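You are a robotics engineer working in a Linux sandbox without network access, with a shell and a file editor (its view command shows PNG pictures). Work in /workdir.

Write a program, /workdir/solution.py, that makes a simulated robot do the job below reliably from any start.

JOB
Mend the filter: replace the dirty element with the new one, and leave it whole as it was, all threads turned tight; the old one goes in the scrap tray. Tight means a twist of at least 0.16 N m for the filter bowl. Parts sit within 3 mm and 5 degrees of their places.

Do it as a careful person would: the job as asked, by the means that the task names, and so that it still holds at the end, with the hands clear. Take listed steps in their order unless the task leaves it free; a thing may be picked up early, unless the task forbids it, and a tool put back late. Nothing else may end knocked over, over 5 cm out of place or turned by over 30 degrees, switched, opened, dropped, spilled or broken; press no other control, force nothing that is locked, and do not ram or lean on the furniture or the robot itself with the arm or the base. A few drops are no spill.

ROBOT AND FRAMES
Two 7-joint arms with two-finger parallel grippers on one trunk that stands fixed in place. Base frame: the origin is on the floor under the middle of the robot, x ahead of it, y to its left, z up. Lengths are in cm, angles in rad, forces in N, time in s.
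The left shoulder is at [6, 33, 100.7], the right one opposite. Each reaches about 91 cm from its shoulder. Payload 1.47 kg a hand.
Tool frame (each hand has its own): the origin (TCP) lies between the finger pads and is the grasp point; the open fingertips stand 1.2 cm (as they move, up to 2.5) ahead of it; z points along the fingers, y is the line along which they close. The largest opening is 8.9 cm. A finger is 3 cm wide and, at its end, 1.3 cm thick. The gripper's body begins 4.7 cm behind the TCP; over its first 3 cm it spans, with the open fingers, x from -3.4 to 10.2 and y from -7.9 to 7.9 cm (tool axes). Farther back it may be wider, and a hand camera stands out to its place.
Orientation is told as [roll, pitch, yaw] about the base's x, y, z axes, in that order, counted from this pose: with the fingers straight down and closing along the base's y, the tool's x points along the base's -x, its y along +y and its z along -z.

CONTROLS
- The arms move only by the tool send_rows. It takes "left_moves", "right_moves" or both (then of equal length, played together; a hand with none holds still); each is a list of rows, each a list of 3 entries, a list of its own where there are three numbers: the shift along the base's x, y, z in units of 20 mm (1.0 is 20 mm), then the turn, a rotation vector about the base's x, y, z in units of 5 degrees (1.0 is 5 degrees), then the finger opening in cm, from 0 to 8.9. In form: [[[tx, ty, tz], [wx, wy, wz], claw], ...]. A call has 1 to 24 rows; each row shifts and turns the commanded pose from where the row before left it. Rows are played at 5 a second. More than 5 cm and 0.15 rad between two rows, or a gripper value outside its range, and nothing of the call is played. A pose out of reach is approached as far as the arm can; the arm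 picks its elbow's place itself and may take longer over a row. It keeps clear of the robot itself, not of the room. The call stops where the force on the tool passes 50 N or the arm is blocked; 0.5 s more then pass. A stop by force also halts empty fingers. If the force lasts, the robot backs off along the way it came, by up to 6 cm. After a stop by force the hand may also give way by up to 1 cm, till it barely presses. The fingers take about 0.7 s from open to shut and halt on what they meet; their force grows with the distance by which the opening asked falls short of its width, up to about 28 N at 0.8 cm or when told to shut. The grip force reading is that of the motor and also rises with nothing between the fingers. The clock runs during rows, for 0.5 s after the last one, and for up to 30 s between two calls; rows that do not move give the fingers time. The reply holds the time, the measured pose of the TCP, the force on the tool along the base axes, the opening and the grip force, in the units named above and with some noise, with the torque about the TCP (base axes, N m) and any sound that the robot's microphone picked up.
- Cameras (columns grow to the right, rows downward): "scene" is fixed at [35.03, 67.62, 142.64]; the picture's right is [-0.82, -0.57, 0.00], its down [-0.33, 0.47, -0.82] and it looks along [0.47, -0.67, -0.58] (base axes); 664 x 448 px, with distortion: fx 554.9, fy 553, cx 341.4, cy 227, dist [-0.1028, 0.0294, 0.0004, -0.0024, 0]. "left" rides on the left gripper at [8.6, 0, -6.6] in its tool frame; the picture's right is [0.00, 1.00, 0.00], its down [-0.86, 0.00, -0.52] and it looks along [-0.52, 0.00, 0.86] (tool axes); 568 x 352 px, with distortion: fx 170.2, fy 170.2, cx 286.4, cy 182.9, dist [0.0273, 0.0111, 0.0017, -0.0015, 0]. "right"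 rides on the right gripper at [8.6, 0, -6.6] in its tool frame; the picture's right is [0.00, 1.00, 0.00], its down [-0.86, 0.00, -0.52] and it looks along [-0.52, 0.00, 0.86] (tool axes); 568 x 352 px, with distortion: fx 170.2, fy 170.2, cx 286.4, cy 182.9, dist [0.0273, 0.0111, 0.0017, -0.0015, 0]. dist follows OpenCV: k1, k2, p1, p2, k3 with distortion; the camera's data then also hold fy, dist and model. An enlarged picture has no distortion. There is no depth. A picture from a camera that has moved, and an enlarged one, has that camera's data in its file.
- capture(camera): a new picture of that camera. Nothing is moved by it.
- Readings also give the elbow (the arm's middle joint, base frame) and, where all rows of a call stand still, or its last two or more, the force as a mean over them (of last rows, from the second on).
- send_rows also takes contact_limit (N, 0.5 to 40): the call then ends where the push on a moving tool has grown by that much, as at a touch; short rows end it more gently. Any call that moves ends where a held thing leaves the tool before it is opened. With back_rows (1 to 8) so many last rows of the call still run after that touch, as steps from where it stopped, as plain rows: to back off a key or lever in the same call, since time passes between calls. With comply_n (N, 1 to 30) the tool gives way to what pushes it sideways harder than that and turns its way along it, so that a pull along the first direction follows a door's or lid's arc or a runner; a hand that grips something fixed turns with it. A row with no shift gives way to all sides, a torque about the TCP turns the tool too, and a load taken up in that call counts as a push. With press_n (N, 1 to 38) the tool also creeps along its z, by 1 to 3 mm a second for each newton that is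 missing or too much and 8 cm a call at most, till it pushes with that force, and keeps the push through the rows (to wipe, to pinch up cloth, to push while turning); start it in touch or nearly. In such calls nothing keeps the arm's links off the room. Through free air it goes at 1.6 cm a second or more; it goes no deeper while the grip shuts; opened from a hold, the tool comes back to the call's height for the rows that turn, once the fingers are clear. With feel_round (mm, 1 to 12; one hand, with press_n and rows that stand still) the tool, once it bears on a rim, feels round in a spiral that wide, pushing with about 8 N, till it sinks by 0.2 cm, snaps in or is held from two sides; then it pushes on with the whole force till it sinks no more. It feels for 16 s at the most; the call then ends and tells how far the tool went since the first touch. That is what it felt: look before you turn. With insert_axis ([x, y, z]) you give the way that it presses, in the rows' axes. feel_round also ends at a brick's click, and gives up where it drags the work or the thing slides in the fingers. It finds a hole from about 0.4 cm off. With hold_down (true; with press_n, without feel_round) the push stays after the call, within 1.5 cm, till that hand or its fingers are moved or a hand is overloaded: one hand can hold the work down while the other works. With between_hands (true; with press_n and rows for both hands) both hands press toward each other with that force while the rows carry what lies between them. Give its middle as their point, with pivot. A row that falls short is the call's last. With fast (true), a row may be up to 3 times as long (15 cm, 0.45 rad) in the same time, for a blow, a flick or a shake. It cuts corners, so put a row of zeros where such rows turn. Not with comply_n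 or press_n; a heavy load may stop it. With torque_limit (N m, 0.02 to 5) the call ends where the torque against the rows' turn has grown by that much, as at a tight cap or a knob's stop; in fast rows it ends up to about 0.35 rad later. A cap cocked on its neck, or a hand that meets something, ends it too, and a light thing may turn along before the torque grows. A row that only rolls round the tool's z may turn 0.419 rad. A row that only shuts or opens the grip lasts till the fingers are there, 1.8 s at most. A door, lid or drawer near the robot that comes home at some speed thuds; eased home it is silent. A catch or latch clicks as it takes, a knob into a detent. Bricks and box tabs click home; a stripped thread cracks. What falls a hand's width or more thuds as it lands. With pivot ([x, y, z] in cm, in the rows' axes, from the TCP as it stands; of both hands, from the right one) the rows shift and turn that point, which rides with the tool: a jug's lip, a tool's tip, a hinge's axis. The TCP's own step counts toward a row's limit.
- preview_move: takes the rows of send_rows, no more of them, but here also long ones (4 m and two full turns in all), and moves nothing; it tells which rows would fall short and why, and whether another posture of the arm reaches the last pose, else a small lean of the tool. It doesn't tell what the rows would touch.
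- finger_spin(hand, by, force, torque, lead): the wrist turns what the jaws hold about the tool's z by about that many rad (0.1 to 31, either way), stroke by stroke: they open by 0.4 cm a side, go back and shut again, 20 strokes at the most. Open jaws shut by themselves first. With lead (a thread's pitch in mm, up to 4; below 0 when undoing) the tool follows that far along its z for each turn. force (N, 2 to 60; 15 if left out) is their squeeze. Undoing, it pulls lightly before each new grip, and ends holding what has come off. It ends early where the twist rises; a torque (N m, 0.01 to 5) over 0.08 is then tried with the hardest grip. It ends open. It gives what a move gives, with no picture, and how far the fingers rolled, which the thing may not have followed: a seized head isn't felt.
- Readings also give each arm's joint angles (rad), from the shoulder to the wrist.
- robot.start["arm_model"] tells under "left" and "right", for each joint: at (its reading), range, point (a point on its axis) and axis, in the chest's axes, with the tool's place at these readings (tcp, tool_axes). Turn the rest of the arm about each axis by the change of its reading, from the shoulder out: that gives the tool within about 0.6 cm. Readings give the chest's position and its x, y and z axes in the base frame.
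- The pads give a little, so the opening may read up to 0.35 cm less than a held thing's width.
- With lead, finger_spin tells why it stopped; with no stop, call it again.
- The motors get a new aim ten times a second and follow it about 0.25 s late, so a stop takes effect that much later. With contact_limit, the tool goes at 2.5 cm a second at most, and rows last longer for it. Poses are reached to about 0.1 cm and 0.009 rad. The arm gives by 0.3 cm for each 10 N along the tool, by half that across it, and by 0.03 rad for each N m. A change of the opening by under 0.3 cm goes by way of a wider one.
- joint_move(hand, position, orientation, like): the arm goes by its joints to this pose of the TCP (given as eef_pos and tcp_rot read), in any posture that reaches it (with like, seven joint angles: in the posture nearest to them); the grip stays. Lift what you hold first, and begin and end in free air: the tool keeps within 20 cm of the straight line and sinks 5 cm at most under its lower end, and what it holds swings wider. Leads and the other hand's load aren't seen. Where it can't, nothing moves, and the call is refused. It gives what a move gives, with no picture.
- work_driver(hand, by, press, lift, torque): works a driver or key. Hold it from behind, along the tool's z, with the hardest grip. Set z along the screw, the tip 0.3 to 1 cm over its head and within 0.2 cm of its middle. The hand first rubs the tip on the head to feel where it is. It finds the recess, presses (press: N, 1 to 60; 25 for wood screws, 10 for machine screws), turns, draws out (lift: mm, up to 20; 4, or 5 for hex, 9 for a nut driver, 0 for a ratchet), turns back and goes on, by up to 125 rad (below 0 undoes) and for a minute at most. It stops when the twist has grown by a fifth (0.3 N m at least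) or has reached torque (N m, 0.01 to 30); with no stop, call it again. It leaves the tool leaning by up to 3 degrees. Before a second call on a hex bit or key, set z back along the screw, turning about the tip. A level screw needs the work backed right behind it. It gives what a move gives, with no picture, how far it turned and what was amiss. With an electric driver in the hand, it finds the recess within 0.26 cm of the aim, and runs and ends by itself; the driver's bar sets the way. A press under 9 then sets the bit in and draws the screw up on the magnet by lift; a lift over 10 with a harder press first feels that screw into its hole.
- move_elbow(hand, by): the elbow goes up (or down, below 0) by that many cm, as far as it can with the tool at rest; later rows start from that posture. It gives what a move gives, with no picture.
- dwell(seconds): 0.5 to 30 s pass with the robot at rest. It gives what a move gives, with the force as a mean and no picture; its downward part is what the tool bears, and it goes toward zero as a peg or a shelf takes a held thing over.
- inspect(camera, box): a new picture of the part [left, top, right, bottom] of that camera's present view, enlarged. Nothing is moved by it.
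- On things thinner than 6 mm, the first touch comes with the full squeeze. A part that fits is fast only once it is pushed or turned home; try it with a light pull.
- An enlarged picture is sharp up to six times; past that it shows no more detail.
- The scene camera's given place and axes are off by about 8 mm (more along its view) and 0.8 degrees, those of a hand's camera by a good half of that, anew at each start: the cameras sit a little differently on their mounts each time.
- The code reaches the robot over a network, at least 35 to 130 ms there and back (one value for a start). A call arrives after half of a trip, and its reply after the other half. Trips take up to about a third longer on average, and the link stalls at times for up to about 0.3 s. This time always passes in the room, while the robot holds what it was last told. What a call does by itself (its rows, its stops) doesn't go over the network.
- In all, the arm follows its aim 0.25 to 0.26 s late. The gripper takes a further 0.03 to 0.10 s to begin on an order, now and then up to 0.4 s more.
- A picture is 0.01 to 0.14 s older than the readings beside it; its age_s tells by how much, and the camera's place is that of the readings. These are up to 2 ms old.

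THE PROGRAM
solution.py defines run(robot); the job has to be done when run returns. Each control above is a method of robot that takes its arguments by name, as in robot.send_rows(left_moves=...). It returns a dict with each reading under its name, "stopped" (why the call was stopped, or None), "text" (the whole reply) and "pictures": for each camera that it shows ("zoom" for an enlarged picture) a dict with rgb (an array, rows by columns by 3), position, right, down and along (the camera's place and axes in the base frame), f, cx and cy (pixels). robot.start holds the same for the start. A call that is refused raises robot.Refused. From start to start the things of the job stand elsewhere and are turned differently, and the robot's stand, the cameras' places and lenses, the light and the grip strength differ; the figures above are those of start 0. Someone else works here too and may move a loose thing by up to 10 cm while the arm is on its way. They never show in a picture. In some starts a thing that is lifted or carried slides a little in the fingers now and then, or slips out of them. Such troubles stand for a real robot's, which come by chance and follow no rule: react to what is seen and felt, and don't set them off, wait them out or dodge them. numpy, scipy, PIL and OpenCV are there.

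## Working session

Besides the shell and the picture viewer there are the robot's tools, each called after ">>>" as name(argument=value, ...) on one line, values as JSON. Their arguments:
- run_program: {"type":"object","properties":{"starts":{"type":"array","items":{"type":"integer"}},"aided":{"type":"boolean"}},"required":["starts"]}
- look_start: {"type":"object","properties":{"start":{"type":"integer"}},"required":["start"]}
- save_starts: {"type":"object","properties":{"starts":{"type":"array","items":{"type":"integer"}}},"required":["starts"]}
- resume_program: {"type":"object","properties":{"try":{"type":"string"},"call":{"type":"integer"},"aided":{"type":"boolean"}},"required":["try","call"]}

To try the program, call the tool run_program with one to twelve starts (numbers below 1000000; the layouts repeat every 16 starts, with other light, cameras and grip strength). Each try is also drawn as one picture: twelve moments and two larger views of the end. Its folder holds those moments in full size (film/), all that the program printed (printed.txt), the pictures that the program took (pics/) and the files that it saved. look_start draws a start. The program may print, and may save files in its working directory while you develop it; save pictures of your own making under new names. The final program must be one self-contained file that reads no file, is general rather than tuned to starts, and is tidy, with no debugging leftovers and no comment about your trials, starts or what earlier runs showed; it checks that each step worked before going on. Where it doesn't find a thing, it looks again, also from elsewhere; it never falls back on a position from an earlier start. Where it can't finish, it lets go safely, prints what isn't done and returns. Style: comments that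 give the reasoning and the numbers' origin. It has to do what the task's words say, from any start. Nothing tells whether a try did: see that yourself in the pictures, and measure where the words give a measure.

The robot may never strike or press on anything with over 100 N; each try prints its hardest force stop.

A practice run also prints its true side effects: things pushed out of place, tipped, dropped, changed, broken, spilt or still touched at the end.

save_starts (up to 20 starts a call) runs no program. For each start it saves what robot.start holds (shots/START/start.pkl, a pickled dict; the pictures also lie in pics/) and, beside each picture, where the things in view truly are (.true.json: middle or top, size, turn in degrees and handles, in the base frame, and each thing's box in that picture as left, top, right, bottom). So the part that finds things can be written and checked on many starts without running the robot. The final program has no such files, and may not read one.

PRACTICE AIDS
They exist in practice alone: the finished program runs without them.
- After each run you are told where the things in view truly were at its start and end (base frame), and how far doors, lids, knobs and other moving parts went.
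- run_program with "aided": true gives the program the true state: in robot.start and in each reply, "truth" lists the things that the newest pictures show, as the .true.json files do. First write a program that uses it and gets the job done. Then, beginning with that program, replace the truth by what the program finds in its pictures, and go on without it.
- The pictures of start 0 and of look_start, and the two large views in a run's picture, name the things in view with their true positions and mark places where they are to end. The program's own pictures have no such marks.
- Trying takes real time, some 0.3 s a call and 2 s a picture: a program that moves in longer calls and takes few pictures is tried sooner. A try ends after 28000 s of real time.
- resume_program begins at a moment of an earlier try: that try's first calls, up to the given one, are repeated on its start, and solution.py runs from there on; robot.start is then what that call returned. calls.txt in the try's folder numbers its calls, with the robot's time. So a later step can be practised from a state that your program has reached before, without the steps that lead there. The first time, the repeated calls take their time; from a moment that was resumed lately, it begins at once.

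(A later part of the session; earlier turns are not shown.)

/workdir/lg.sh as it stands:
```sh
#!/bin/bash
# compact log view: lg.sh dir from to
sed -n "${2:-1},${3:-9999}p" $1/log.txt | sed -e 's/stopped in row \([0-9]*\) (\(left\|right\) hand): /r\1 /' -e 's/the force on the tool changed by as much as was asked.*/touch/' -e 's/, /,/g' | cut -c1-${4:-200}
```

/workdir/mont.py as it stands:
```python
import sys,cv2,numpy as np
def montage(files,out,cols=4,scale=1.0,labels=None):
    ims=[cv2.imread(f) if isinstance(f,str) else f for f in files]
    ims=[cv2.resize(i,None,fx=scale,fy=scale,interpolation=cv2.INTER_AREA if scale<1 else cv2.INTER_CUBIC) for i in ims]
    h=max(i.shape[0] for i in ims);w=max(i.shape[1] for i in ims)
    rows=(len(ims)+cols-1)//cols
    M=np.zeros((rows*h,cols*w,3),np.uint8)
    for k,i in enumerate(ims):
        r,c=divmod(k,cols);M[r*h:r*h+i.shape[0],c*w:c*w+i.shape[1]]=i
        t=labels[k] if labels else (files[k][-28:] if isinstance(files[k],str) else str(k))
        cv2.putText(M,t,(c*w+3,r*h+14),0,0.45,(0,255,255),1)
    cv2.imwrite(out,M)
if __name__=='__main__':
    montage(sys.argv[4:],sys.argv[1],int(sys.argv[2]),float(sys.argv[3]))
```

```bash
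cd /workdir && cat src/f_job.py; cat tail.py; cat geo.py
```

```text
# ---------------------------------------------------------------------------
# The job
# ---------------------------------------------------------------------------

FOUND = 0.5         # the share of an outline that has to lie on edges
STROKE = 5.0        # of the wrist's 6.1 rad of travel
TIGHT = 0.27        # well over the 0.16 N m asked, and just under the 0.29 that loosens the bowl
TRIES = 8


class Job:
    def __init__(self, robot):
        self.robot = robot
        self.hands = [Hand(robot, "left"), Hand(robot, "right")]
        self.active = None      # the hand that is over the bench; the other is at rest
        self.bench = None
        self.home = None        # the bowl's pose as it was found

    # Getting about

    def travel(self, hand, goal):
        """Up, across and down, at the lowest height that keeps 1.5 cm from everything."""
        if self.active not in (None, hand):
            self.travel(self.active, self.active.rest_pose())
        self.active = hand
        start = hand.aim

        def at(height):
            return [Frame(at_height(end.origin, height), end.axes) for end in (start, goal)]

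        def gap(height):
            points, held = hand_points(hand.opening if not hand.load else hand.width), None
            if hand.load:
                points, held = np.concatenate([points, part_points(*hand.load)]), hand.load.shape
            poses = [at(height)[0], *hand.way(*at(height), 2.0)]
            return min(1.5, self.bench.clearance(poses, points, held).min())

        height = max(start.origin[2], goal.origin[2])
        if self.bench and gap(height) < 1.5:
            height = max(height + np.arange(0, 20, 1.5), key=gap)
        for pose in (*at(height), goal):
            hand.move(pose)

    def nearest(self, point):
        return min(self.hands, key=lambda hand: norm(point - hand.shoulder))

    def lookouts(self):
        """Hands and their poses for a look over all that the arms reach, at shoulder height."""
        for twist, ahead in ((None, 51), (math.pi, 58)):
            for hand in self.hands:
                for inward in (13, 33, -8):
                    point = hand.shoulder + (ahead, -inward * np.sign(hand.shoulder[1]), 5)
                    yield hand, hand.pose(point, twist or hand.plain_twist())

    def headroom(self, hand, tool, shape):
        """How far the open hand has to rise from a grip to be 1.5 cm over the part."""
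        top = part_points(shape, self.bench.parts[shape])[:, 2].max()
        return top + 1.5 - tool.place(hand_points(opening_for(shape)))[:, 2].min()

    # Finding things

    def spot(self, hand, shape, search=True):
        """Look for the part from where the hand is and note its pose; gives the view or None."""
        wide = hand.look()
        for guess in itertools.islice(self.bench.guesses(wide, shape), None if search else 1):
            guess, free = self.bench.resting(shape, guess)
            view = hand.enlarge(wide, shape, guess)
            if view:
                pose, share = fit([view], shape, align(view, shape, guess, free), free)
                if share > FOUND:
                    known = self.bench.parts.get(shape, pose)
                    self.bench.parts[shape] = known.moved_to(pose.origin, pose.z)
                    return view
        return None

    def find(self, hand, shape):
        """Look for the part: twice from here, as it may be moving, and then from elsewhere."""
        if self.spot(hand, shape) or self.spot(hand, shape):
            return
        places = []
        if shape in self.bench.parts:
            above = at_height(middle(shape, self.bench.parts[shape]), self.bench.height + 20)
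            places = [(hand, hand.pose(above, twist)) for twist in (hand.plain_twist(), math.pi)]
        for hand, pose in itertools.chain(places, self.lookouts()):
            self.travel(hand, pose)
            if self.spot(hand, shape):
                return
        raise Failed(f"the {shape.name} was not found")

    def calibrate(self, hand):
        """Fit the bowl's pose and the camera's place on the hand together.

        The bowl stands fast, so views from all sides tell the two apart; those with a lean
        do so for the height as well.
        """
        views, feet = [], []
        backward = hand.twist() > math.pi
        for twist, lean in ((LEAST_TWIST, 0.5), (1.7, 0.0), (math.pi, 0.5), (4.7, 0.0)):
            tool = hand.pose(middle(BOWL, self.bench.parts[BOWL]), TURN - twist if backward else twist, lean)
            # At 10 cm from its middle, the fingertips pass some 4 cm over the bowl.
            self.travel(hand, tool.shifted(-10 * tool.z))
            if view := self.spot(hand, BOWL):
                views.append(view)
                feet.append(self.bench.parts[BOWL].origin)
        if len(views) < 3:
            raise Failed(f"the {hand.side} camera does not show the bowl from enough sides")
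        # A first estimate: each view has the bowl off by the camera's shift, which turns with the hand.
        slopes = np.concatenate([np.hstack([np.eye(3), -view.told.axes]) for view in views])
        foot, shift = np.linalg.lstsq(slopes, np.concatenate(feet), rcond=None)[0].reshape(2, 3)
        hand.mount = upright(shift)
        self.bench.parts[BOWL], share = fit(views, BOWL, upright(foot), play((1, 1, 1)), calibrate=True)
        if share < FOUND:
            raise Failed(f"the {hand.side} camera's views of the bowl do not agree")

    def survey(self):
        """Find the tray, the filter and the new element, and calibrate the cameras."""
        for hand in self.hands:
            hand.unfold()
        views, tray = [], None
        for hand, pose in self.lookouts():
            self.travel(hand, pose)
            views.append(hand.look())
            # Two views of the tray tell the bench's height to about 1.5 cm.
            if len(views) > 1 and (tray := tray_in(views[-2:], hand.shoulder[2] - np.arange(10, 45, 0.5))):
                break
        if not tray:
            raise Failed("the scrap tray was not found")
        self.bench = Bench(tray)
        self.find(hand, BOWL)
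        feet = []
        for hand in sorted(self.hands, key=lambda hand: hand is not self.active):
            self.calibrate(hand)
            feet.append(self.bench.parts[BOWL].origin)
        if norm(feet[0] - feet[1]) > 1.0:
            raise Failed("the two cameras do not agree on where the filter is")
        self.home = self.bench.parts[BOWL] = upright(np.mean(feet, 0))
        self.bench.map(views)
        self.bench.parts[OLD] = upright(self.bench.seat(OLD))
        hand, pose = next(self.lookouts())
        self.travel(hand, pose)
        self.find(hand, NEW)

    # Picking up and setting down

    def take(self, hand, shape, tool, pose):
        """Grip the part with the tool's pose planned for it; False if it is no longer there."""
        grip = pose.inverse() @ tool
        rise = self.headroom(hand, tool, shape)
        self.travel(hand, tool.shifted(UP * rise))
        hand.set_fingers(opening_for(shape))
        self.bench.parts[shape] = pose
        self.find(hand, shape)
        seen = self.bench.parts[shape]
        if not same_place(shape, seen, pose, 1.0):
            return False
        tool = seen @ grip
        self.travel(hand, tool.shifted(UP * rise))
        # Someone may move it even now, so feel the way down and look again before shutting.
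        there = (not hand.probe(-rise, limit=5) and self.spot(hand, shape, search=False)
                 and same_place(shape, self.bench.parts[shape], seen, 0.5))
        if not (there and hand.grip(shape)):
            hand.set_fingers(opening_for(shape))
            hand.probe(tool.origin[2] + rise - hand.aim.origin[2], limit=10)
            return False
        hand.take_on(shape, self.bench.parts[shape])
        # Nothing is forced: the part has to come away with a light pull.
        if hand.probe(2.0, limit=12):
            self.let_go(hand)
            raise Failed(f"the {shape.name} does not come away")
        return True

    def check_load(self, hand):
        """Measure how the part sits in the fingers, in which it may have slid."""
        shape, held = hand.load
        wide = hand.look()
        pose = hand.tool @ held
        view = hand.enlarge(wide, shape, pose)
        if view:
            # The pads keep it centred and square, but it may slide and tip between them.
            along = np.column_stack([np.cross(hand.tool.axes[:, 1], pose.z), hand.tool.axes[:, 1], pose.z])
            free = play((0.6, 0.05, 1.2), (0.005, 0.12, 0), along)
            pose, share = fit([view], shape, align(view, shape, pose, free), free)
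            if share > FOUND:
                hand.load = Load(shape, hand.tool.inverse() @ pose)

    def put(self, hand, goal):
        """Set the load down by touch and let go; if it does not get home, lift it again."""
        shape = hand.load.shape
        tool = self.bench.best_put(hand, hand.load, goal)[1]
        if tool is None:
            goal = self.bench.free_spot(shape)
            tool = self.bench.best_put(hand, hand.load, goal)[1]
        if tool is None:
            raise Failed(f"the {shape.name} cannot be set down")
        self.travel(hand, tool.shifted(UP * goal.hover))
        self.check_load(hand)
        if self.bench.in_tray(goal.point) and not self.tray_still_there(hand):
            return
        tool = set_down(tool, hand.load, goal.point)
        # Pause 1.2 cm over the seat's edge, to allow for a part that slides on the way.
        pause = goal.entry + 1.2
        hand.move(tool.shifted(UP * goal.hover))
        touched = hand.probe(pause - goal.hover)
        if not touched:
            if goal.entry:
                hand.creep_to(tool.shifted(UP * pause))
            touched = hand.probe(-pause - 1.0, step=0.25)

        def short():
            return hand.tool.origin[2] - set_down(hand.tool, hand.load, goal.point).origin[2]

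        if touched and short() > 0.25:
            self.check_load(hand)
        if touched and goal.entry and 0.25 < short() < goal.entry + 0.5:
            # It bears on the edge of its seat.
            hand.play([hand.aim] * 4, press_n=8, feel_round=5, insert_axis=[0, 0, -1])
        if touched and short() < (0.35 if goal.entry else 0.9):
            self.let_go(hand)
            self.find(hand, shape)
        else:
            hand.probe(tool.origin[2] + goal.hover - hand.aim.origin[2], limit=12)

    def tray_still_there(self, hand):
        """Note where the tray is now; False if it has been moved."""
        before = self.bench.tray
        poses = (hand.pose(at_height(before.origin, self.bench.height + 22), twist, 0.2)
                 for twist in (hand.plain_twist(), math.pi))
        while not (tray := tray_in([hand.look()], [self.bench.height])):
            pose = next(poses, None)
            if pose is None:
                raise Failed("the scrap tray was not found")
            self.travel(hand, pose)
            before = None
        self.bench.tray = tray
        return before is not None and apart(tray.origin, before.origin) < 1.5

    def let_go(self, hand):
        shape = hand.load.shape
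        self.bench.parts[shape] = hand.tool @ hand.load.pose
        hand.set_fingers(opening_for(shape))
        hand.move(hand.aim.shifted(UP * self.headroom(hand, hand.aim, shape)))

    def carry(self, shape, where, arrived):
        """Bring the part to the goal that where() gives, until it is seen to have arrived."""
        for _ in range(TRIES):
            hand = self.active
            try:
                if not hand.load:
                    if arrived(self.bench.parts[shape]):
                        return
                    hand, tool, pose = self.plan(shape, where())
                    if not self.take(hand, shape, tool, pose):
                        continue
                self.put(hand, where())
            except Upset as upset:
                print(upset)
                self.recover(self.active, shape)
        if self.active.load or not arrived(self.bench.parts[shape]):
            raise Failed(f"the {shape.name} could not be put in its place")

    def plan(self, shape, goal):
        """The hand and grip to use: one that serves for the goal, or else for a spot on the way."""
        for goal in (goal, self.bench.free_spot(shape)):
            options = [(*self.bench.best_grasp(hand, shape, goal), hand) for hand in self.hands]
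            cost, tool, pose, hand = min(options, key=lambda option: option[0] + 0.3 * (option[3] is not self.active))
            if cost < np.inf:
                return hand, tool, pose
        raise Failed(f"the {shape.name} lies where the fingers cannot get at it")

    def recover(self, hand, shape):
        """After an upset, rise clear and see where the part is."""
        if hand.load and hand.width > 2 * shape.radius - 1:
            hand.probe(3.0, limit=12)
            return
        if hand.load:
            self.bench.parts[shape], hand.load = hand.tool @ hand.load.pose, None
        hand.move(hand.aim.shifted(UP * max(3.0, self.bench.height + 14 - hand.aim.origin[2])))
        hand.set_fingers(OPEN)
        self.find(hand, shape)

    # The thread

    def grip_bowl(self, hand, twist):
        """Take a fresh grip on the bowl where it stands on the filter, squarely on its axis."""
        pose = hand.tool @ hand.load.pose if hand.load else self.bench.parts[BOWL]
        self.bench.parts[BOWL] = pose = pose.moved_to(at_height(self.home.origin, pose.origin[2]), UP)
        tool = hand.pose(pose.origin + UP * BOWL.holds[0], twist)
        if hand.load:
            hand.set_fingers(2 * BOWL.radius + 1.2)
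            hand.roll(twist - hand.twist(), step=0.38)
        else:
            rise = self.headroom(hand, tool, BOWL)
            self.travel(hand, tool.shifted(UP * rise))
            hand.set_fingers(opening_for(BOWL))
            if hand.probe(-rise, limit=5):
                raise Failed("the fingers do not get round the bowl")
        hand.creep_to(tool)
        if not hand.grip(BOWL):
            raise Failed("the fingers do not hold the bowl")
        hand.take_on(BOWL, pose)

    def wind(self, hand, angle, pitch=PITCH, **options):
        """Turn the bowl (above 0 undoes it), stroke by stroke; True if the twist stopped that."""
        way = np.sign(angle)
        while abs(angle) > 1e-3:
            travel = STROKE / 2 + way * (math.pi - hand.twist())
            if not hand.load or travel < min(abs(angle), 0.5):
                self.grip_bowl(hand, math.pi - way * STROKE / 2)
                travel = STROKE
            stroke = way * min(abs(angle), travel)
            if hand.roll(stroke, stroke / TURN * pitch, **options):
                return True
            angle -= stroke
        return False

    def unscrew(self):
        """Undo the bowl until a light pull lifts it; ends with the bowl in the hand."""
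        hand = self.nearest(self.home.origin)
        angle = THREAD_TURNS * TURN + 0.8
        for _ in range(4):
            if self.wind(hand, angle, torque_limit=1.5):
                raise Failed("the bowl does not turn")
            height = hand.aim.origin[2]
            if not hand.probe(1.5, limit=10, step=0.3):
                return
            hand.move(Frame(at_height(hand.aim.origin, height), hand.aim.axes))
            angle = TURN
        raise Failed("the bowl does not come off its thread")

    def screw_on(self):
        """Screw the bowl down from the start of its thread; True if it ends tight and home."""
        hand = self.nearest(self.home.origin)
        # The thread takes wherever it is begun, so first turn the bowl back to point as it did.
        back = (bearing(self.home.axes[:, 0]) - bearing(self.bench.parts[BOWL].axes[:, 0])) % TURN
        self.grip_bowl(hand, math.pi + STROKE / 2 - min(back, STROKE))
        idle = hand.twist_felt()
        self.wind(hand, back, pitch=0)
        # The seal is squeezed over the last 0.55 rad, by 0.5 N m a rad; then comes a hard stop.
        self.wind(hand, 0.8 - THREAD_TURNS * TURN, torque_limit=0.25)
        twist, left = hand.twist_felt() - idle, 1.5 * TURN
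        while twist < TIGHT and left > 0:
            step = np.clip(TIGHT - twist, 0.04, 0.25)
            self.wind(hand, -step)
            twist, left = hand.twist_felt() - idle, left - step
        self.let_go(hand)
        self.find(hand, BOWL)
        print(f"the bowl was turned down with {twist:.2f} N m")
        return twist >= TIGHT and self.is_home(BOWL, self.bench.parts[BOWL])

    # The steps

    def is_home(self, shape, pose):
        return norm(pose.origin - self.bench.seat(shape)) < 0.3 and pose.z[2] > math.cos(math.radians(5))

    def take_bowl_off(self):
        self.unscrew()
        self.carry(BOWL, lambda: self.bench.free_spot(BOWL),
                   lambda pose: stands(pose) and not self.bench.on_filter(pose))

    def scrap_old_element(self):
        bench = self.bench
        self.carry(OLD, lambda: Goal(bench.tray.origin + UP * TRAY_FLOOR, TRAY_RIM + 1.5, 0.0, 1.15, False),
                   lambda pose: bench.in_tray(middle(OLD, pose)))

    def fit_new_element(self):
        entry = SPIGOT_TOP - BOSS_TOP
        self.carry(NEW, lambda: Goal(self.bench.seat(NEW), entry + 2.0, entry, 0.65, True),
                   lambda pose: self.is_home(NEW, pose))

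    def put_bowl_on(self):
        start = self.bench.seat(BOWL) + UP * THREAD_TURNS * PITCH
        entry = self.bench.seat(NEW)[2] - start[2]
        goal = Goal(start, entry + NEW.length + 2.0, entry, 0.65, True)
        for attempt in range(3):
            if attempt:
                self.unscrew()
            self.carry(BOWL, lambda: goal, self.bench.on_filter)
            if self.screw_on():
                return
        raise Failed("the bowl does not go tight on its thread")

    def withdraw(self):
        """Set down what is still held, and take the hands away."""
        hand = self.active
        if hand is None:
            return
        if hand.load:
            hand.probe(self.bench.height - hand.aim.origin[2])
            self.let_go(hand)
        self.travel(hand, hand.rest_pose())


def run(robot):
    job = Job(robot)
    steps = [("find the parts", job.survey),
             ("take the bowl off", job.take_bowl_off),
             ("put the dirty element in the scrap tray", job.scrap_old_element),
             ("fit the new element", job.fit_new_element),
             ("screw the bowl on tight", job.put_bowl_on)]
    try:
        while steps:
            steps[0][1]()
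            print("done:", steps.pop(0)[0])
    except (Failed, Upset, robot.Refused) as reason:
        print(f"stopped, as {reason}. Not done: {'; '.join(name for name, _ in steps)}")
    try:
        job.withdraw()
    except (Upset, robot.Refused) as reason:
        print(f"the hands are not clear, as {reason}")

# ======== development wrapper (not part of the final program) ========
import sys, pickle, time, traceback
_run = run
_TN = {'bowl': 'filter bowl', 'new element': 'element', 'dirty element': 'dirty element'}
FAULT = globals().get('FAULT')
class _Spy:
    def __init__(s, robot, log):
        s.r, s.log, s.start, s.Refused, s.T, s.clock, s.job, s.n = robot, log, robot.start, robot.Refused, {}, 0, None, 0
        s.upd(robot.start)
    def upd(s, r):
        for t in r.get('truth', []): s.T[t['name']] = t
        s.clock = r.get('clock', s.clock)
    def __getattr__(s, name):
        def call(**k):
            if FAULT: k = FAULT(s, name, k) or k
            r = getattr(s.r, name)(**k); s.upd(r); s.n += 1
            if name in ('send_rows', 'joint_move'):
                side = k.get('hand') or ('left' if 'left_moves' in k else 'right')
                extra = [x for x in r['text'].split('\n') if not x.startswith(('clock', 'left_', 'right_', 'chest', 'left joints allow', 'right joints allow', 'stops so far', 'stopped in'))]
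                who = [f.name for f in traceback.extract_stack()[:-1] if f.name not in ('play', '<module>', 'run', 'call')][-3:]
                print(s.n, s.clock, side[0], '/'.join(who), len(k.get(side + '_moves', [])), r[side + '_eef_pos'], r[side + '_tcp_rot'], 'F', r[side + '_contact_force'], 'Tz', r[side + '_torque'][2], 'w', r[side + '_grip_width'], 'q', [r[side + '_joint angles'][i] for i in (0, 4, 5, 6)], ('STOP ' + r['stopped'][:110]) if r['stopped'] else '', ('>> ' + ' | '.join(extra)[:300]) if extra else '', file=s.log)
            return r
        return call
def run(robot):
    global fit, print
    log = open('log.txt', 'w'); spy = _Spy(robot, log); D = []
    _fit = fit; _print = print
    def print(*a, **k):
        _print(*a, **k)
        if 'file' not in k: _print('PRINT', *a, file=log)
    def fit(views, shape, pose, free, calibrate=False):
        out, share = _fit(views, shape, pose, free, calibrate)
        t = spy.T.get(_TN[shape.name]); who = traceback.extract_stack()[-2].name
        err = np.round(middle(shape, out) - t['centre'], 2).tolist() if t else None
        print('   FIT', len(D), who, shape.name, views[0].hand.side, 'share %.2f' % share, np.round(middle(shape, out), 2).tolist(), 'tilt %.1f' % math.degrees(math.acos(min(1, out.z[2]))), 'err', err, t and (t['tilt'], t['yaw']), ('mount', np.round(views[0].hand.mount.origin, 2).tolist()) if calibrate else '', file=log)
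        v = views[-1]
        D.append(dict(who=who, shape=shape.name, side=v.hand.side, pic=v.picture, tool=tuple(v.tool), w=v.opening, mount=tuple(v.hand.mount), guess=tuple(pose), free=free, pose=tuple(out), share=share, truth=t, clock=spy.clock))
        return out, share
    _look = Hand.look
    def look(self):
        v = _look(self)
        D.append(dict(who='look', side=self.side, pic=v.picture, tool=tuple(v.tool), w=v.opening, mount=tuple(self.mount), all=dict(spy.T), clock=spy.clock))
        return v
    Hand.look = look
    _felt = Hand.twist_felt
    def felt(self):
        t = _felt(self); print('   TWIST %.3f' % t, spy.T.get('filter bowl'), file=log); return t
    Hand.twist_felt = felt
    _init = Job.__init__
    def init(self, r): _init(self, r); spy.job = self
    Job.__init__ = init
    try:
        _run(spy)
    except Exception:
        traceback.print_exc(file=sys.stdout); traceback.print_exc(file=log)
    pickle.dump(D, open('data.pkl', 'wb')); log.close()
from dev import *
SH={'bowl':BOWL,'new element':NEW,'dirty element':OLD};names=list(SH)
obs=[];hands={}
for f in sys.argv[1:]:
    for d in pickle.load(open(f+'/data.pkl','rb')):
        if d['who']=='calibrate': hands[f,d['side']].mount=Frame(*d['mount'])
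        if d['who']!='spot' or d['share']<.6 or not d['truth'] or d['truth']['tilt']>0: continue
        sh=SH[d['shape']];c=np.array(d['truth']['centre'])
        if norm(middle(sh,Frame(*d['pose']))-c)>1.5 or d['tool'][0][2]>100: continue
        h=hands.setdefault((f,d['side']),FH());h.tool=Frame(*d['tool']);h.width=d['w']
        fixed=sh is BOWL and c[2]==83.0
        obs.append([list(hands).index((f,d['side'])),d['shape'],View(d['pic'],h),c-[0,0,sh.length/2],fixed])
H=list(hands.values());print(len(obs),'views',len(H),'cameras',[sum(o[1]==n for o in obs) for n in names])
OFF=np.zeros((len(obs),2));n0=6*len(H);n1=n0+24;NP=n1+3*len(obs)
def tagged(v,sh,pose,reach):
    p,n,s=edges(v,sh,pose,reach);hgt=p[:,2]-pose.origin[2]
    idx=np.full(len(p),-1)
    for i,r in enumerate(sh.rims): idx[np.abs(hgt-r.height)<1e-6]=i
    return p,n,s,idx
for it,reach in enumerate([.4,.3,.2,.2,.12,.12,.1,.1]):
    J=[];b=[];who=[]
    for j,(k,name,v,foot,fixed) in enumerate(obs):
        sh=SH[name];pose=upright(foot+[*OFF[j],0])
        p,n,s,idx=tagged(v,sh,pose,reach);ok=~np.isnan(s)&(idx>=0);eye,ax=v.camera
        A=np.zeros((len(p),NP));A[:,6*k:6*k+3]=-n@ax;A[:,6*k+3:6*k+6]=-np.cross(p-eye,n)@ax
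        rad=unit((p-pose.origin)*[1,1,0]);o=n0+8*names.index(name)
        for i in range(4):
            m=idx==i;A[m,o+2*i]=n[m,2];A[m,o+2*i+1]=dot(n,rad)[m]
        A[:,n1+3*j:n1+3*j+2]=n[:,:2];A[:,n1+3*j+2]=1
        J.append(A[ok]);b.append(s[ok]);who.append(np.c_[np.full(ok.sum(),names.index(name)),idx[ok]])
    J=np.concatenate(J);b=np.concatenate(b);who=np.concatenate(who);x=np.zeros(NP)
    sig=np.r_[np.tile([.5]*3+[.008]*3,len(H)),[.3]*24,np.concatenate([[.001,.001,.01] if o[4] else [.03,.03,.01] for o in obs])]
    cur=np.r_[np.concatenate([np.r_[h.mount.origin,Rotation.from_matrix(h.mount.axes).as_rotvec()] for h in H]),np.zeros(24),np.c_[OFF,np.zeros(len(obs))].ravel()]
    for _ in range(4):
        w=1/(1+((b-J@x)/(reach/4))**2)/.06**2
        x=np.linalg.solve(J.T@(J*w[:,None])+np.diag(1/sig**2),J.T@(w*b)-cur/sig**2)
    for h,m in zip(H,x[:n0].reshape(-1,6)): h.mount=h.mount@Frame(m[:3],rotation(m[3:]))
    OFF+=x[n1:].reshape(-1,3)[:,:2]
    for name in names:
        o=n0+8*names.index(name)
        SH[name]=SH[name]._replace(rims=tuple(r._replace(height=r.height+x[o+2*i],radius=r.radius+x[o+2*i+1]) for i,r in enumerate(SH[name].rims)))
    print(reach,len(b),round(np.median(np.abs(b-J@x)),3))
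res=np.abs(b-J@x)
for a,s in enumerate(SH.values()): print(s.name,np.array([r[:2] for r in s.rims]).round(2).tolist(),[round(np.median(res[(who==(a,i)).all(1)]),3) for i in range(4)])
print(np.array([h.mount.origin for h in H]).T)
pickle.dump({k:tuple(h.mount) for k,h in hands.items()},open('data/mounts2.pk','wb'))
ims=[overlay(o[2],SH[o[1]],upright(o[3]+[*OFF[j],0])) for j,o in enumerate(obs) if o[0] in(1,3)][:20]
montage(ims,'v/a.png',5,.6)
```

```bash
cd /workdir && cat dev.py; time python3 geo.py runs/016_start* runs/015_start27; for d in runs/016*; do echo $d; cat $d/printed.txt | tail -8; done
```

```text
import glob,pickle,os,sys
def source(): return ''.join(open(f).read() for f in sorted(glob.glob('/workdir/src/*.py')))
exec(compile(source(),'/workdir/_all.py','exec'));open('/workdir/_all.py','w').write(source())
np.set_printoptions(precision=2,suppress=True,linewidth=170)
from mont import montage
class FH:
    def __init__(s,p=None,R=None,w=8.9): s.mount=Frame(np.zeros(3),np.eye(3));s.tool=Frame(p,R);s.width=w
def mkview(d,key='zoom',hand=None):
    hand=hand or FH();hand.tool=Frame(np.array(d['p']),np.array(d['R']));hand.width=float(d['w']);return View(d[key],hand)
TN={'bowl':'filter bowl','new element':'element','dirty element':'dirty element'}
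def tpose(d,sh): return upright(np.array(d['truth'][TN[sh.name]]['centre'])-[0,0,sh.length/2])
def overlay(v,sh,pose):
    im=np.ascontiguousarray(v.picture['rgb'][:,:,::-1]).copy();p,n,s=edges(v,sh,pose,.1)
    for u,w,ss in zip(*v.project(p),s): cv2.circle(im,(int(round(u)),int(round(w))),1,(0,255,0) if abs(ss)<.06 else (0,0,255),-1)
    return im
def drawbox(im,v,box,c=(0,255,255)):
    P=box.frame.place(grid(*zip(box.low,box.high)))
    for i in range(8):
        for b in(1,2,4):
            if not i&b:
                L=P[i]+np.linspace(0,1,12)[:,None]*(P[i|b]-P[i]);u,w=v.project(L)
                if ((L-v.camera.origin)@v.camera.z).min()>1: cv2.polylines(im,[np.c_[u,w].round().astype(np.int32)],False,c,1,cv2.LINE_AA)
208 views 18 cameras [105, 72, 31]
0.4 24053 0.016
0.3 23829 0.014
0.2 23735 0.013
0.2 23715 0.013
0.12 23500 0.013
0.12 23484 0.013
0.1 23425 0.013
0.1 23420 0.013
bowl [[0.04, 2.74], [1.23, 2.59], [6.54, 2.62], [7.04, 2.65]] [np.float64(0.025), np.float64(0.022), np.float64(0.02), np.float64(0.031)]
new element [[0.01, 1.55], [0.51, 1.45], [4.52, 1.54], [4.86, 1.54]] [np.float64(0.005), np.float64(0.03), np.float64(0.007), np.float64(0.006)]
dirty element [[-0.02, 1.54], [0.47, 1.43], [4.49, 1.53], [4.87, 1.54]] [np.float64(0.005), np.float64(0.023), np.float64(0.009), np.float64(0.009)]
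[[ 0.27  0.22 -0.07 -0.23 -0.64  0.02 -0.22  0.14 -0.14 -0.03  0.03 -0.13  0.33 -0.03 -0.08 -0.12 -0.06  0.  ]
 [ 0.25 -0.11 -0.52 -0.2   0.19 -0.1   0.34  0.25  0.15 -0.59  0.28  0.2  -0.66  0.28  0.08 -0.2   0.05 -0.22]
 [-0.49 -0.48 -0.43 -0.37 -0.06  1.16 -0.6   0.6   0.29 -0.05  0.12 -0.93 -0.27  0.39 -0.16  0.04 -0.29  0.12]]
runs/016_start16
done: find the parts
stopped, as data only. Not done: take the bowl off; put the dirty element in the scrap tray; fit the new element; screw the bowl on tight
runs/016_start17
done: find the parts
stopped, as data only. Not done: take the bowl off; put the dirty element in the scrap tray; fit the new element; screw the bowl on tight
runs/016_start18
done: find the parts
stopped, as data only. Not done: take the bowl off; put the dirty element in the scrap tray; fit the new element; screw the bowl on tight
runs/016_start19
done: find the parts
stopped, as data only. Not done: take the bowl off; put the dirty element in the scrap tray; fit the new element; screw the bowl on tight
runs/016_start21
done: find the parts
stopped, as data only. Not done: take the bowl off; put the dirty element in the scrap tray; fit the new element; screw the bowl on tight
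runs/016_start22
done: find the parts
stopped, as the fingers do not hold the bowl. Not done: take the bowl off; put the dirty element in the scrap tray; fit the new element; screw the bowl on tight
the hands are not clear, as the left arm was stopped
runs/016_start24
done: find the parts
stopped, as data only. Not done: take the bowl off; put the dirty element in the scrap tray; fit the new element; screw the bowl on tight
runs/016_start27
done: find the parts
stopped, as data only. Not done: take the bowl off; put the dirty element in the scrap tray; fit the new element; screw the bowl on tight
real	0m27.408s
user	0m39.224s
sys	0m4.030s
```

View /workdir/v/a.png

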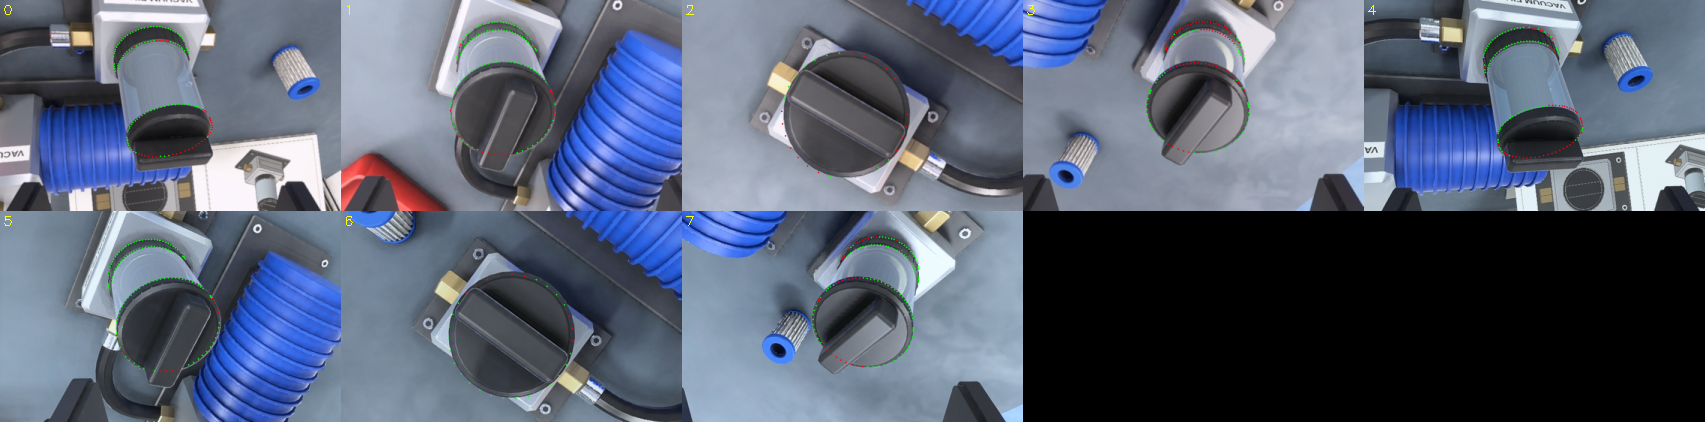

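```bash
cd /workdir && cat geo_tail.py; ./lg.sh runs/016_start22 1 200 220
```

```text
def _geo(self):
    for shape in (NEW,):
        for hand in self.hands:
            if apart(hand.shoulder,self.bench.parts[shape].origin)>80: continue
            for twist,lean,back in ((0.5,0.5,8),(1.7,0,7),(3.14,0.5,7),(4.7,0,7)):
                t=hand.pose(middle(shape,self.bench.parts[shape]),twist,lean)
                self.travel(hand,t.shifted(UP*(back+3)-2*t.z)); self.spot(hand,shape)
    _take_off(self)
    hand=self.active
    for shape in (OLD,BOWL):
        for twist,lean,back in ((0.5,0.5,6),(1.7,0,7),(3.14,0.5,6),(4.7,0,6)):
            t=hand.pose(middle(shape,self.bench.parts[shape]),twist,lean)
            self.travel(hand,t.shifted(UP*(back+2*(shape is BOWL))-2*t.z)); self.spot(hand,shape)
    raise Failed('data only')
_take_off=Job.take_bowl_off
Job.take_bowl_off=_geo
1 1.8 l _run_code/survey/unfold 0 [42.03,32.98,105.68] [0.002,0.0,0.396] F [0.8,0.4,-0.4] Tz -0.01 w 8.86 q [0.173,-0.058,1.37,-2.69]  
2 4.1 r _run_code/survey/unfold 0 [41.96,-32.98,105.63] [-0.003,0.0,-0.396] F [0.6,-0.7,0.3] Tz 0.03 w 8.88 q [0.18,-0.063,1.37,-2.684]  
3 6.6 l survey/travel/move 5 [57.26,20.25,105.69] [-0.002,0.0,0.15] F [0.4,0.1,-1.2] Tz -0.02 w 8.86 q [0.288,0.01,1.395,-2.754]  
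6 9.6 l survey/travel/move 5 [56.96,-0.17,105.56] [0.002,0.005,-0.173] F [0.4,-1.0,-0.9] Tz 0.01 w 8.86 q [0.497,-0.059,1.541,-2.707]  
   FIT 3 spot bowl left share 0.83 [68.07,4.09,82.88] tilt 0.0 err [-0.43,0.09,-0.12] (0,-90.0) 
12 16.2 l calibrate/travel/move 4 [63.62,5.91,105.69] [-0.211,-0.458,0.011] F [-0.2,0.0,0.9] Tz -0.03 w 8.86 q [0.367,-0.023,0.71,-2.726]  
13 17.8 l calibrate/travel/move 4 [63.63,6.01,91.84] [-0.211,-0.458,0.011] F [0.5,0.0,-0.4] Tz 0.01 w 8.86 q [0.356,-0.063,0.346,-2.698]  
   FIT 5 spot bowl left share 0.84 [68.08,3.96,82.99] tilt 0.0 err [-0.42,-0.04,-0.01] (0,-90.0) 
17 20.3 l calibrate/travel/move 1 [63.73,6.03,93.08] [-0.211,-0.456,0.011] F [0.2,0.1,0.6] Tz -0.06 w 8.86 q [0.351,-0.058,0.38,-2.704]  
18 23.7 l calibrate/travel/move 13 [68.11,3.94,92.99] [0.0,-0.002,1.262] F [0.4,0.2,-0.8] Tz 0.02 w 8.86 q [0.506,0.113,1.419,-1.485]  
   FIT 7 spot bowl left share 0.92 [68.54,3.7,83.03] tilt 0.0 err [0.04,-0.3,0.03] (0,-90.0) 
22 28.9 l calibrate/travel/move 14 [64.16,5.7,93.01] [0.002,0.499,2.702] F [-0.1,0.5,0.8] Tz 0.03 w 8.86 q [0.843,0.326,0.407,-0.229]  
23 29.7 l calibrate/travel/move 1 [64.24,5.83,91.82] [-0.002,0.499,2.702] F [0.2,0.5,0.9] Tz -0.06 w 8.86 q [0.829,0.344,0.38,-0.244]  
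   FIT 9 spot bowl left share 0.65 [68.82,4.1,83.31] tilt 0.0 err [0.32,0.1,0.31] (0,-90.0) 
27 32.2 l calibrate/travel/move 1 [64.23,5.74,93.29] [-0.002,0.498,2.702] F [0.6,-0.1,-0.7] Tz 0.02 w 8.86 q [0.841,0.316,0.415,-0.222]  
28 36.6 l calibrate/travel/move 15 [68.83,4.16,93.32] [0.002,0.003,-2.014] F [0.7,-0.9,0.6] Tz -0.03 w 8.86 q [0.661,0.497,1.511,1.395]  
   FIT 11 spot bowl left share 0.89 [68.51,4.56,83.09] tilt 0.0 err [0.01,0.56,0.09] (0,-90.0) 
   FIT 12 calibrate bowl left share 0.85 [68.49,4.12,83.09] tilt 0.0 err [-0.01,0.12,0.09] (0,-90.0) ('mount',[0.19,0.31,0.23])
32 39.8 l travel/travel/move 4 [69.15,4.14,105.36] [0.15,0.002,-2.012] F [-0.6,-0.4,0.1] Tz -0.02 w 8.86 q [0.613,0.478,1.599,1.429]  
33 44.1 l travel/travel/move 18 [41.88,32.86,105.65] [-0.004,-0.002,-0.4] F [0.2,-1.1,0.6] Tz 0.02 w 8.86 q [0.817,-0.305,1.422,3.044]  
34 47.1 r calibrate/travel/move 11 [64.62,1.95,105.99] [0.21,-0.454,0.087] F [0.8,0.8,0.3] Tz 0.0 w 8.88 q [0.478,-0.035,0.782,-2.721]  
35 48.7 r calibrate/travel/move 4 [64.44,1.7,91.81] [0.209,-0.457,0.087] F [-0.3,0.0,-0.3] Tz -0.01 w 8.88 q [0.461,-0.075,0.412,-2.691]  
   FIT 14 spot bowl right share 0.85 [68.97,4.38,82.56] tilt 0.0 err [0.47,0.38,-0.44] (0,-90.0) 
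39 51.2 r calibrate/travel/move 1 [64.44,1.73,92.43] [0.209,-0.457,0.087] F [-0.7,-0.2,-0.4] Tz 0.05 w 8.88 q [0.459,-0.075,0.426,-2.693]  
40 54.4 r calibrate/travel/move 13 [68.9,4.29,92.46] [0.127,0.014,-1.163] F [-0.6,-0.3,-0.4] Tz 0.02 w 8.88 q [0.576,0.093,1.333,-1.471]  
41 55.2 r calibrate/travel/move 1 [68.91,4.32,92.48] [0.129,0.014,-1.159] F [-0.2,0.3,0.7] Tz 0.03 w 8.88 q [0.576,0.093,1.332,-1.473]  
   FIT 16 spot bowl right share 0.83 [68.96,3.85,82.15] tilt 0.0 err [0.46,-0.15,-0.85] (0,-90.0) 
45 60.1 r calibrate/travel/move 13 [64.75,1.42,92.57] [0.005,0.503,-2.611] F [0.6,0.0,-0.5] Tz 0.01 w 8.88 q [0.916,0.387,0.459,-0.253]  
46 61.1 r calibrate/travel/move 1 [64.62,1.45,90.82] [-0.003,0.501,-2.613] F [0.0,0.9,0.4] Tz -0.01 w 8.88 q [0.894,0.414,0.424,-0.278]  
   FIT 18 spot bowl right share 0.65 [68.82,3.8,82.66] tilt 0.0 err [0.32,-0.2,-0.34] (0,-90.0) 
50 63.6 r calibrate/travel/move 1 [64.73,1.56,92.66] [-0.002,0.499,-2.611] F [-0.2,-0.2,-0.3] Tz -0.02 w 8.88 q [0.904,0.386,0.468,-0.255]  
51 67.4 r calibrate/travel/move 15 [68.87,3.82,92.65] [-0.113,0.0,2.112] F [-0.5,0.6,0.1] Tz 0.01 w 8.88 q [0.709,0.517,1.422,1.419]  
52 68.2 r calibrate/travel/move 1 [68.88,3.81,92.69] [-0.113,0.002,2.113] F [-1.0,-0.4,0.2] Tz -0.03 w 8.88 q [0.71,0.515,1.421,1.415]  
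   FIT 20 spot bowl right share 0.87 [68.3,3.98,82.34] tilt 0.0 err [-0.2,-0.02,-0.66] (0,-90.0) 
   FIT 21 calibrate bowl right share 0.81 [68.52,3.91,83.18] tilt 0.0 err [0.02,-0.09,0.18] (0,-90.0) ('mount',[-0.19,0.24,-0.84])
56 71.4 r travel/travel/move 4 [68.7,3.7,105.71] [-0.285,0.006,2.115] F [-0.3,-0.8,-0.5] Tz 0.01 w 8.88 q [0.749,0.482,1.4,1.412]  
57 75.6 r travel/travel/move 17 [41.76,-33.19,105.7] [0.002,-0.003,0.4] F [0.2,0.0,-0.2] Tz -0.03 w 8.88 q [0.784,-0.298,1.419,3.028]  
58 77.3 l survey/travel/move 5 [56.93,20.09,105.56] [0.002,0.002,-0.646] F [0.6,1.0,1.2] Tz 0.01 w 8.86 q [0.836,0.12,1.396,2.66]  
   FIT 23 spot new element left share 0.92 [70.4,14.3,76.72] tilt 0.0 err [-0.2,0.3,0.22] (0,18.0) 
PRINT done: find the parts
62 84.9 l _geo/travel/move 24 [64.1,16.81,105.64] [-0.073,0.274,2.597] F [1.0,1.0,-0.3] Tz -0.02 w 8.86 q [0.607,0.101,1.037,-0.326]  
63 89.3 l _geo/travel/move 19 [69.56,14.32,105.74] [-0.257,-0.44,0.27] F [0.0,-0.1,-0.6] Tz 0.03 w 8.86 q [0.394,0.049,0.733,-2.672]  
64 91.0 l _geo/travel/move 5 [69.63,14.14,89.69] [-0.26,-0.44,0.274] F [-0.6,0.8,1.2] Tz 0.02 w 8.86 q [0.391,0.11,0.326,-2.714]  
   FIT 25 spot new element left share 0.94 [70.63,14.11,76.51] tilt 0.0 err [0.03,0.11,0.01] (0,18.0) 
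68 95.9 l _geo/travel/move 13 [70.51,14.22,89.41] [0.004,0.0,1.421] F [0.2,0.2,-1.0] Tz 0.0 w 8.86 q [0.452,0.227,1.278,-1.541]  
69 96.7 l _geo/travel/move 1 [70.63,14.22,88.19] [0.004,0.0,1.419] F [0.3,-0.1,-0.4] Tz -0.01 w 8.86 q [0.45,0.227,1.251,-1.545]  
   FIT 27 spot new element left share 0.92 [70.57,14.13,76.53] tilt 0.0 err [-0.03,0.13,0.03] (0,18.0) 
73 99.8 l _geo/travel/move 1 [70.57,14.34,89.68] [0.004,0.0,1.419] F [0.2,0.2,-0.4] Tz 0.01 w 8.86 q [0.447,0.222,1.283,-1.543]  
74 103.3 l _geo/travel/move 14 [69.53,14.55,89.89] [0.007,0.503,2.861] F [-0.3,-1.0,0.0] Tz 0.01 w 8.86 q [0.806,0.602,0.407,-0.417]  
75 104.1 l _geo/travel/move 1 [69.61,14.59,88.09] [0.003,0.503,2.859] F [-0.2,0.2,0.0] Tz 0.0 w 8.86 q [0.78,0.634,0.372,-0.443]  
   FIT 29 spot new element left share 0.92 [70.63,14.13,76.46] tilt 0.0 err [0.03,0.13,-0.04] (0,18.0) 
79 107.3 l _geo/travel/move 1 [69.51,14.49,89.85] [0.004,0.506,2.859] F [-0.8,-0.3,0.3] Tz 0.02 w 8.86 q [0.803,0.597,0.398,-0.414]  
80 110.9 l _geo/travel/move 15 [70.66,14.37,89.7] [0.005,0.005,-1.866] F [0.1,-0.6,0.4] Tz 0.01 w 8.86 q [0.705,0.632,1.361,1.283]  
81 111.8 l _geo/travel/move 1 [70.62,14.3,88.34] [0.003,0.005,-1.866] F [-0.7,0.2,0.1] Tz 0.01 w 8.86 q [0.709,0.637,1.335,1.279]  
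   FIT 31 spot new element left share 0.94 [70.57,14.12,76.43] tilt 0.0 err [-0.03,0.12,-0.07] (0,18.0) 
85 115.0 l travel/travel/move 5 [70.78,14.53,105.84] [0.091,0.005,-1.864] F [-1.4,0.1,-1.0] Tz 0.03 w 8.86 q [0.518,0.585,1.688,1.393]  
86 118.7 l travel/travel/move 15 [41.98,33.07,105.5] [0.002,0.004,-0.401] F [0.1,-0.3,-0.4] Tz -0.02 w 8.86 q [2.03,0.468,1.497,2.283]  
87 122.2 r _geo/travel/move 14 [69.95,13.58,105.84] [-0.264,-0.44,1.185] F [0.0,0.7,1.3] Tz 0.0 w 8.88 q [0.747,0.38,1.162,2.553]  
88 124.6 r _geo/travel/move 5 [70.03,13.8,89.38] [-0.257,-0.436,1.185] F [0.2,0.4,-0.9] Tz 0.03 w 8.88 q [0.848,0.435,0.684,2.442]  
   FIT 33 spot new element right share 0.94 [70.65,14.02,76.53] tilt 0.0 err [0.05,0.02,0.03] (0,18.0) 
92 127.5 r _geo/travel/move 1 [70.05,13.86,90.7] [-0.255,-0.434,1.183] F [-0.3,-0.9,-1.2] Tz 0.04 w 8.88 q [0.848,0.428,0.716,2.45]  
93 131.6 r _geo/travel/move 13 [70.56,14.15,90.56] [-0.375,0.049,2.316] F [-0.1,-0.4,-0.8] Tz -0.02 w 8.88 q [0.7,0.218,1.04,1.388]  
94 132.8 r _geo/travel/move 3 [70.62,14.13,88.54] [-0.366,0.045,2.323] F [-0.2,-0.8,-0.2] Tz 0.0 w 8.88 q [0.696,0.222,1.018,1.375]  
   FIT 35 spot new element right share 0.94 [70.59,14.04,76.45] tilt 0.0 err [-0.01,0.04,-0.05] (0,18.0) 
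98 135.7 r _geo/travel/move 1 [70.66,14.22,91.72] [-0.386,0.047,2.321] F [-0.5,1.3,0.2] Tz 0.01 w 8.88 q [0.693,0.216,1.058,1.382]  
99 138.7 r _geo/travel/move 12 [69.89,13.47,91.53] [-0.004,0.503,-2.513] F [0.3,-0.8,0.1] Tz 0.04 w 8.88 q [0.646,0.04,0.677,-0.021]  
100 140.3 r _geo/travel/move 1 [69.83,13.59,88.31] [-0.002,0.501,-2.513] F [-0.3,-0.1,-0.5] Tz -0.01 w 8.88 q [0.649,0.038,0.611,-0.019]  
   FIT 37 spot new element right share 0.90 [70.61,13.95,76.59] tilt 0.0 err [0.01,-0.05,0.09] (0,18.0) 
104 144.0 r _geo/travel/move 1 [69.71,13.53,90.07] [-0.002,0.501,-2.513] F [0.5,-0.3,0.6] Tz 0.02 w 8.88 q [0.649,0.037,0.642,-0.017]  
105 148.4 r _geo/travel/move 15 [70.52,13.97,90.12] [0.374,0.009,-0.956] F [-0.7,0.0,0.3] Tz 0.02 w 8.88 q [0.562,-0.202,1.025,-1.494]  
106 149.7 r _geo/travel/move 3 [70.55,14.05,88.65] [0.361,0.005,-0.958] F [0.0,0.2,-0.6] Tz 0.02 w 8.88 q [0.569,-0.204,1.035,-1.496]  
   FIT 39 spot new element right share 0.94 [70.64,13.95,76.57] tilt 0.0 err [0.04,-0.05,0.07] (0,18.0) 
110 153.7 r travel/travel/move 5 [70.5,13.84,105.51] [0.544,0.004,-0.955] F [-0.2,-0.4,0.1] Tz 0.0 w 8.88 q [0.55,-0.206,1.04,-1.494]  
111 158.0 r travel/travel/move 14 [42.13,-32.87,105.67] [-0.004,0.002,-0.401] F [-1.2,-0.1,0.3] Tz -0.03 w 8.88 q [-0.049,0.016,1.37,-2.751]  
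112 163.6 l grip_bowl/travel/move 24 [50.44,23.97,105.41] [0.0,0.005,-2.26] F [0.1,-0.4,-0.8] Tz 0.03 w 8.86 q [2.302,0.136,1.346,0.97]  
113 169.0 l grip_bowl/travel/move 24 [58.8,14.83,105.49] [0.006,0.001,2.241] F [-0.3,-0.3,-0.5] Tz 0.01 w 8.86 q [2.646,-0.443,1.508,-0.288]  
114 172.9 l grip_bowl/travel/move 24 [64.64,8.43,105.39] [0.0,0.007,1.007] F [-0.4,0.1,0.2] Tz -0.02 w 8.86 q [3.056,-1.072,1.887,-1.391]  >> left hand out of reach,approached as far as the arm can: row 16 (row 16: joint
115 173.8 l grip_bowl/travel/move 1 [65.0,8.02,105.41] [-0.021,-0.007,0.934] F [-0.1,0.1,-0.2] Tz -0.01 w 8.86 q [3.053,-1.086,1.862,-1.454]  
116 175.2 l grip_bowl/travel/move 6 [67.03,5.82,97.05] [-0.004,-0.009,0.513] F [0.1,-0.5,0.1] Tz -0.01 w 8.86 q [3.061,-1.29,1.805,-1.819]  >> left hand out of reach,approached as far as the arm can: row 4 (row 4: joint 
117 176.7 l wind/grip_bowl/set_fingers 3 [66.96,5.85,97.02] [-0.003,-0.009,0.517] F [0.1,-0.1,0.0] Tz 0.01 w 7.58 q [3.056,-1.288,1.803,-1.813]  
118 180.1 l wind/grip_bowl/probe 14 [67.17,5.91,89.99] [-0.003,-0.009,0.517] F [-1.1,-0.2,0.5] Tz 0.02 w 7.58 q [2.964,-1.318,1.681,-1.751]  
119 181.4 l grip_bowl/creep_to/move 3 [68.52,3.48,84.56] [-0.014,-0.002,0.204] F [2.7,-7.0,11.1] Tz 0.03 w 7.69 q [3.058,-1.367,1.609,-2.086]  
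120 182.6 l wind/grip_bowl/creep_to 3 [68.4,3.95,84.51] [-0.011,-0.002,0.204] F [0.0,-7.5,10.5] Tz 0.09 w 7.63 q [3.039,-1.367,1.609,-2.082]  
121 183.8 l wind/grip_bowl/creep_to 3 [68.41,3.95,84.47] [-0.012,-0.003,0.201] F [-2.9,-6.1,11.7] Tz 0.03 w 7.63 q [3.037,-1.367,1.606,-2.084]  
122 185.1 l wind/grip_bowl/creep_to 3 [68.45,4.01,84.47] [-0.01,-0.003,0.199] F [-4.7,-5.9,10.3] Tz -0.03 w 7.63 q [3.037,-1.367,1.607,-2.087]  
123 186.7 l grip_bowl/grip/set_fingers 3 [68.58,4.02,84.79] [-0.012,-0.003,0.199] F [-1.8,-7.1,14.6] Tz 0.07 w 6.73 q [3.044,-1.365,1.611,-2.094]  
PRINT stopped,as the fingers do not hold the bowl. Not done: take the bowl off; put the dirty element in the scrap tray; fit the new element; screw the bowl on tight
124 187.9 l withdraw/travel/move 6 [68.81,5.75,87.44] [0.005,0.0,0.215] F [-13.4,12.6,6.2] Tz -0.06 w 3.15 q [3.04,-1.344,1.667,-2.11] STOP r3 the held thing left the tool; the commanded pose is now the measured one >> l
PRINT the hands are not clear,as the left arm was stopped
```

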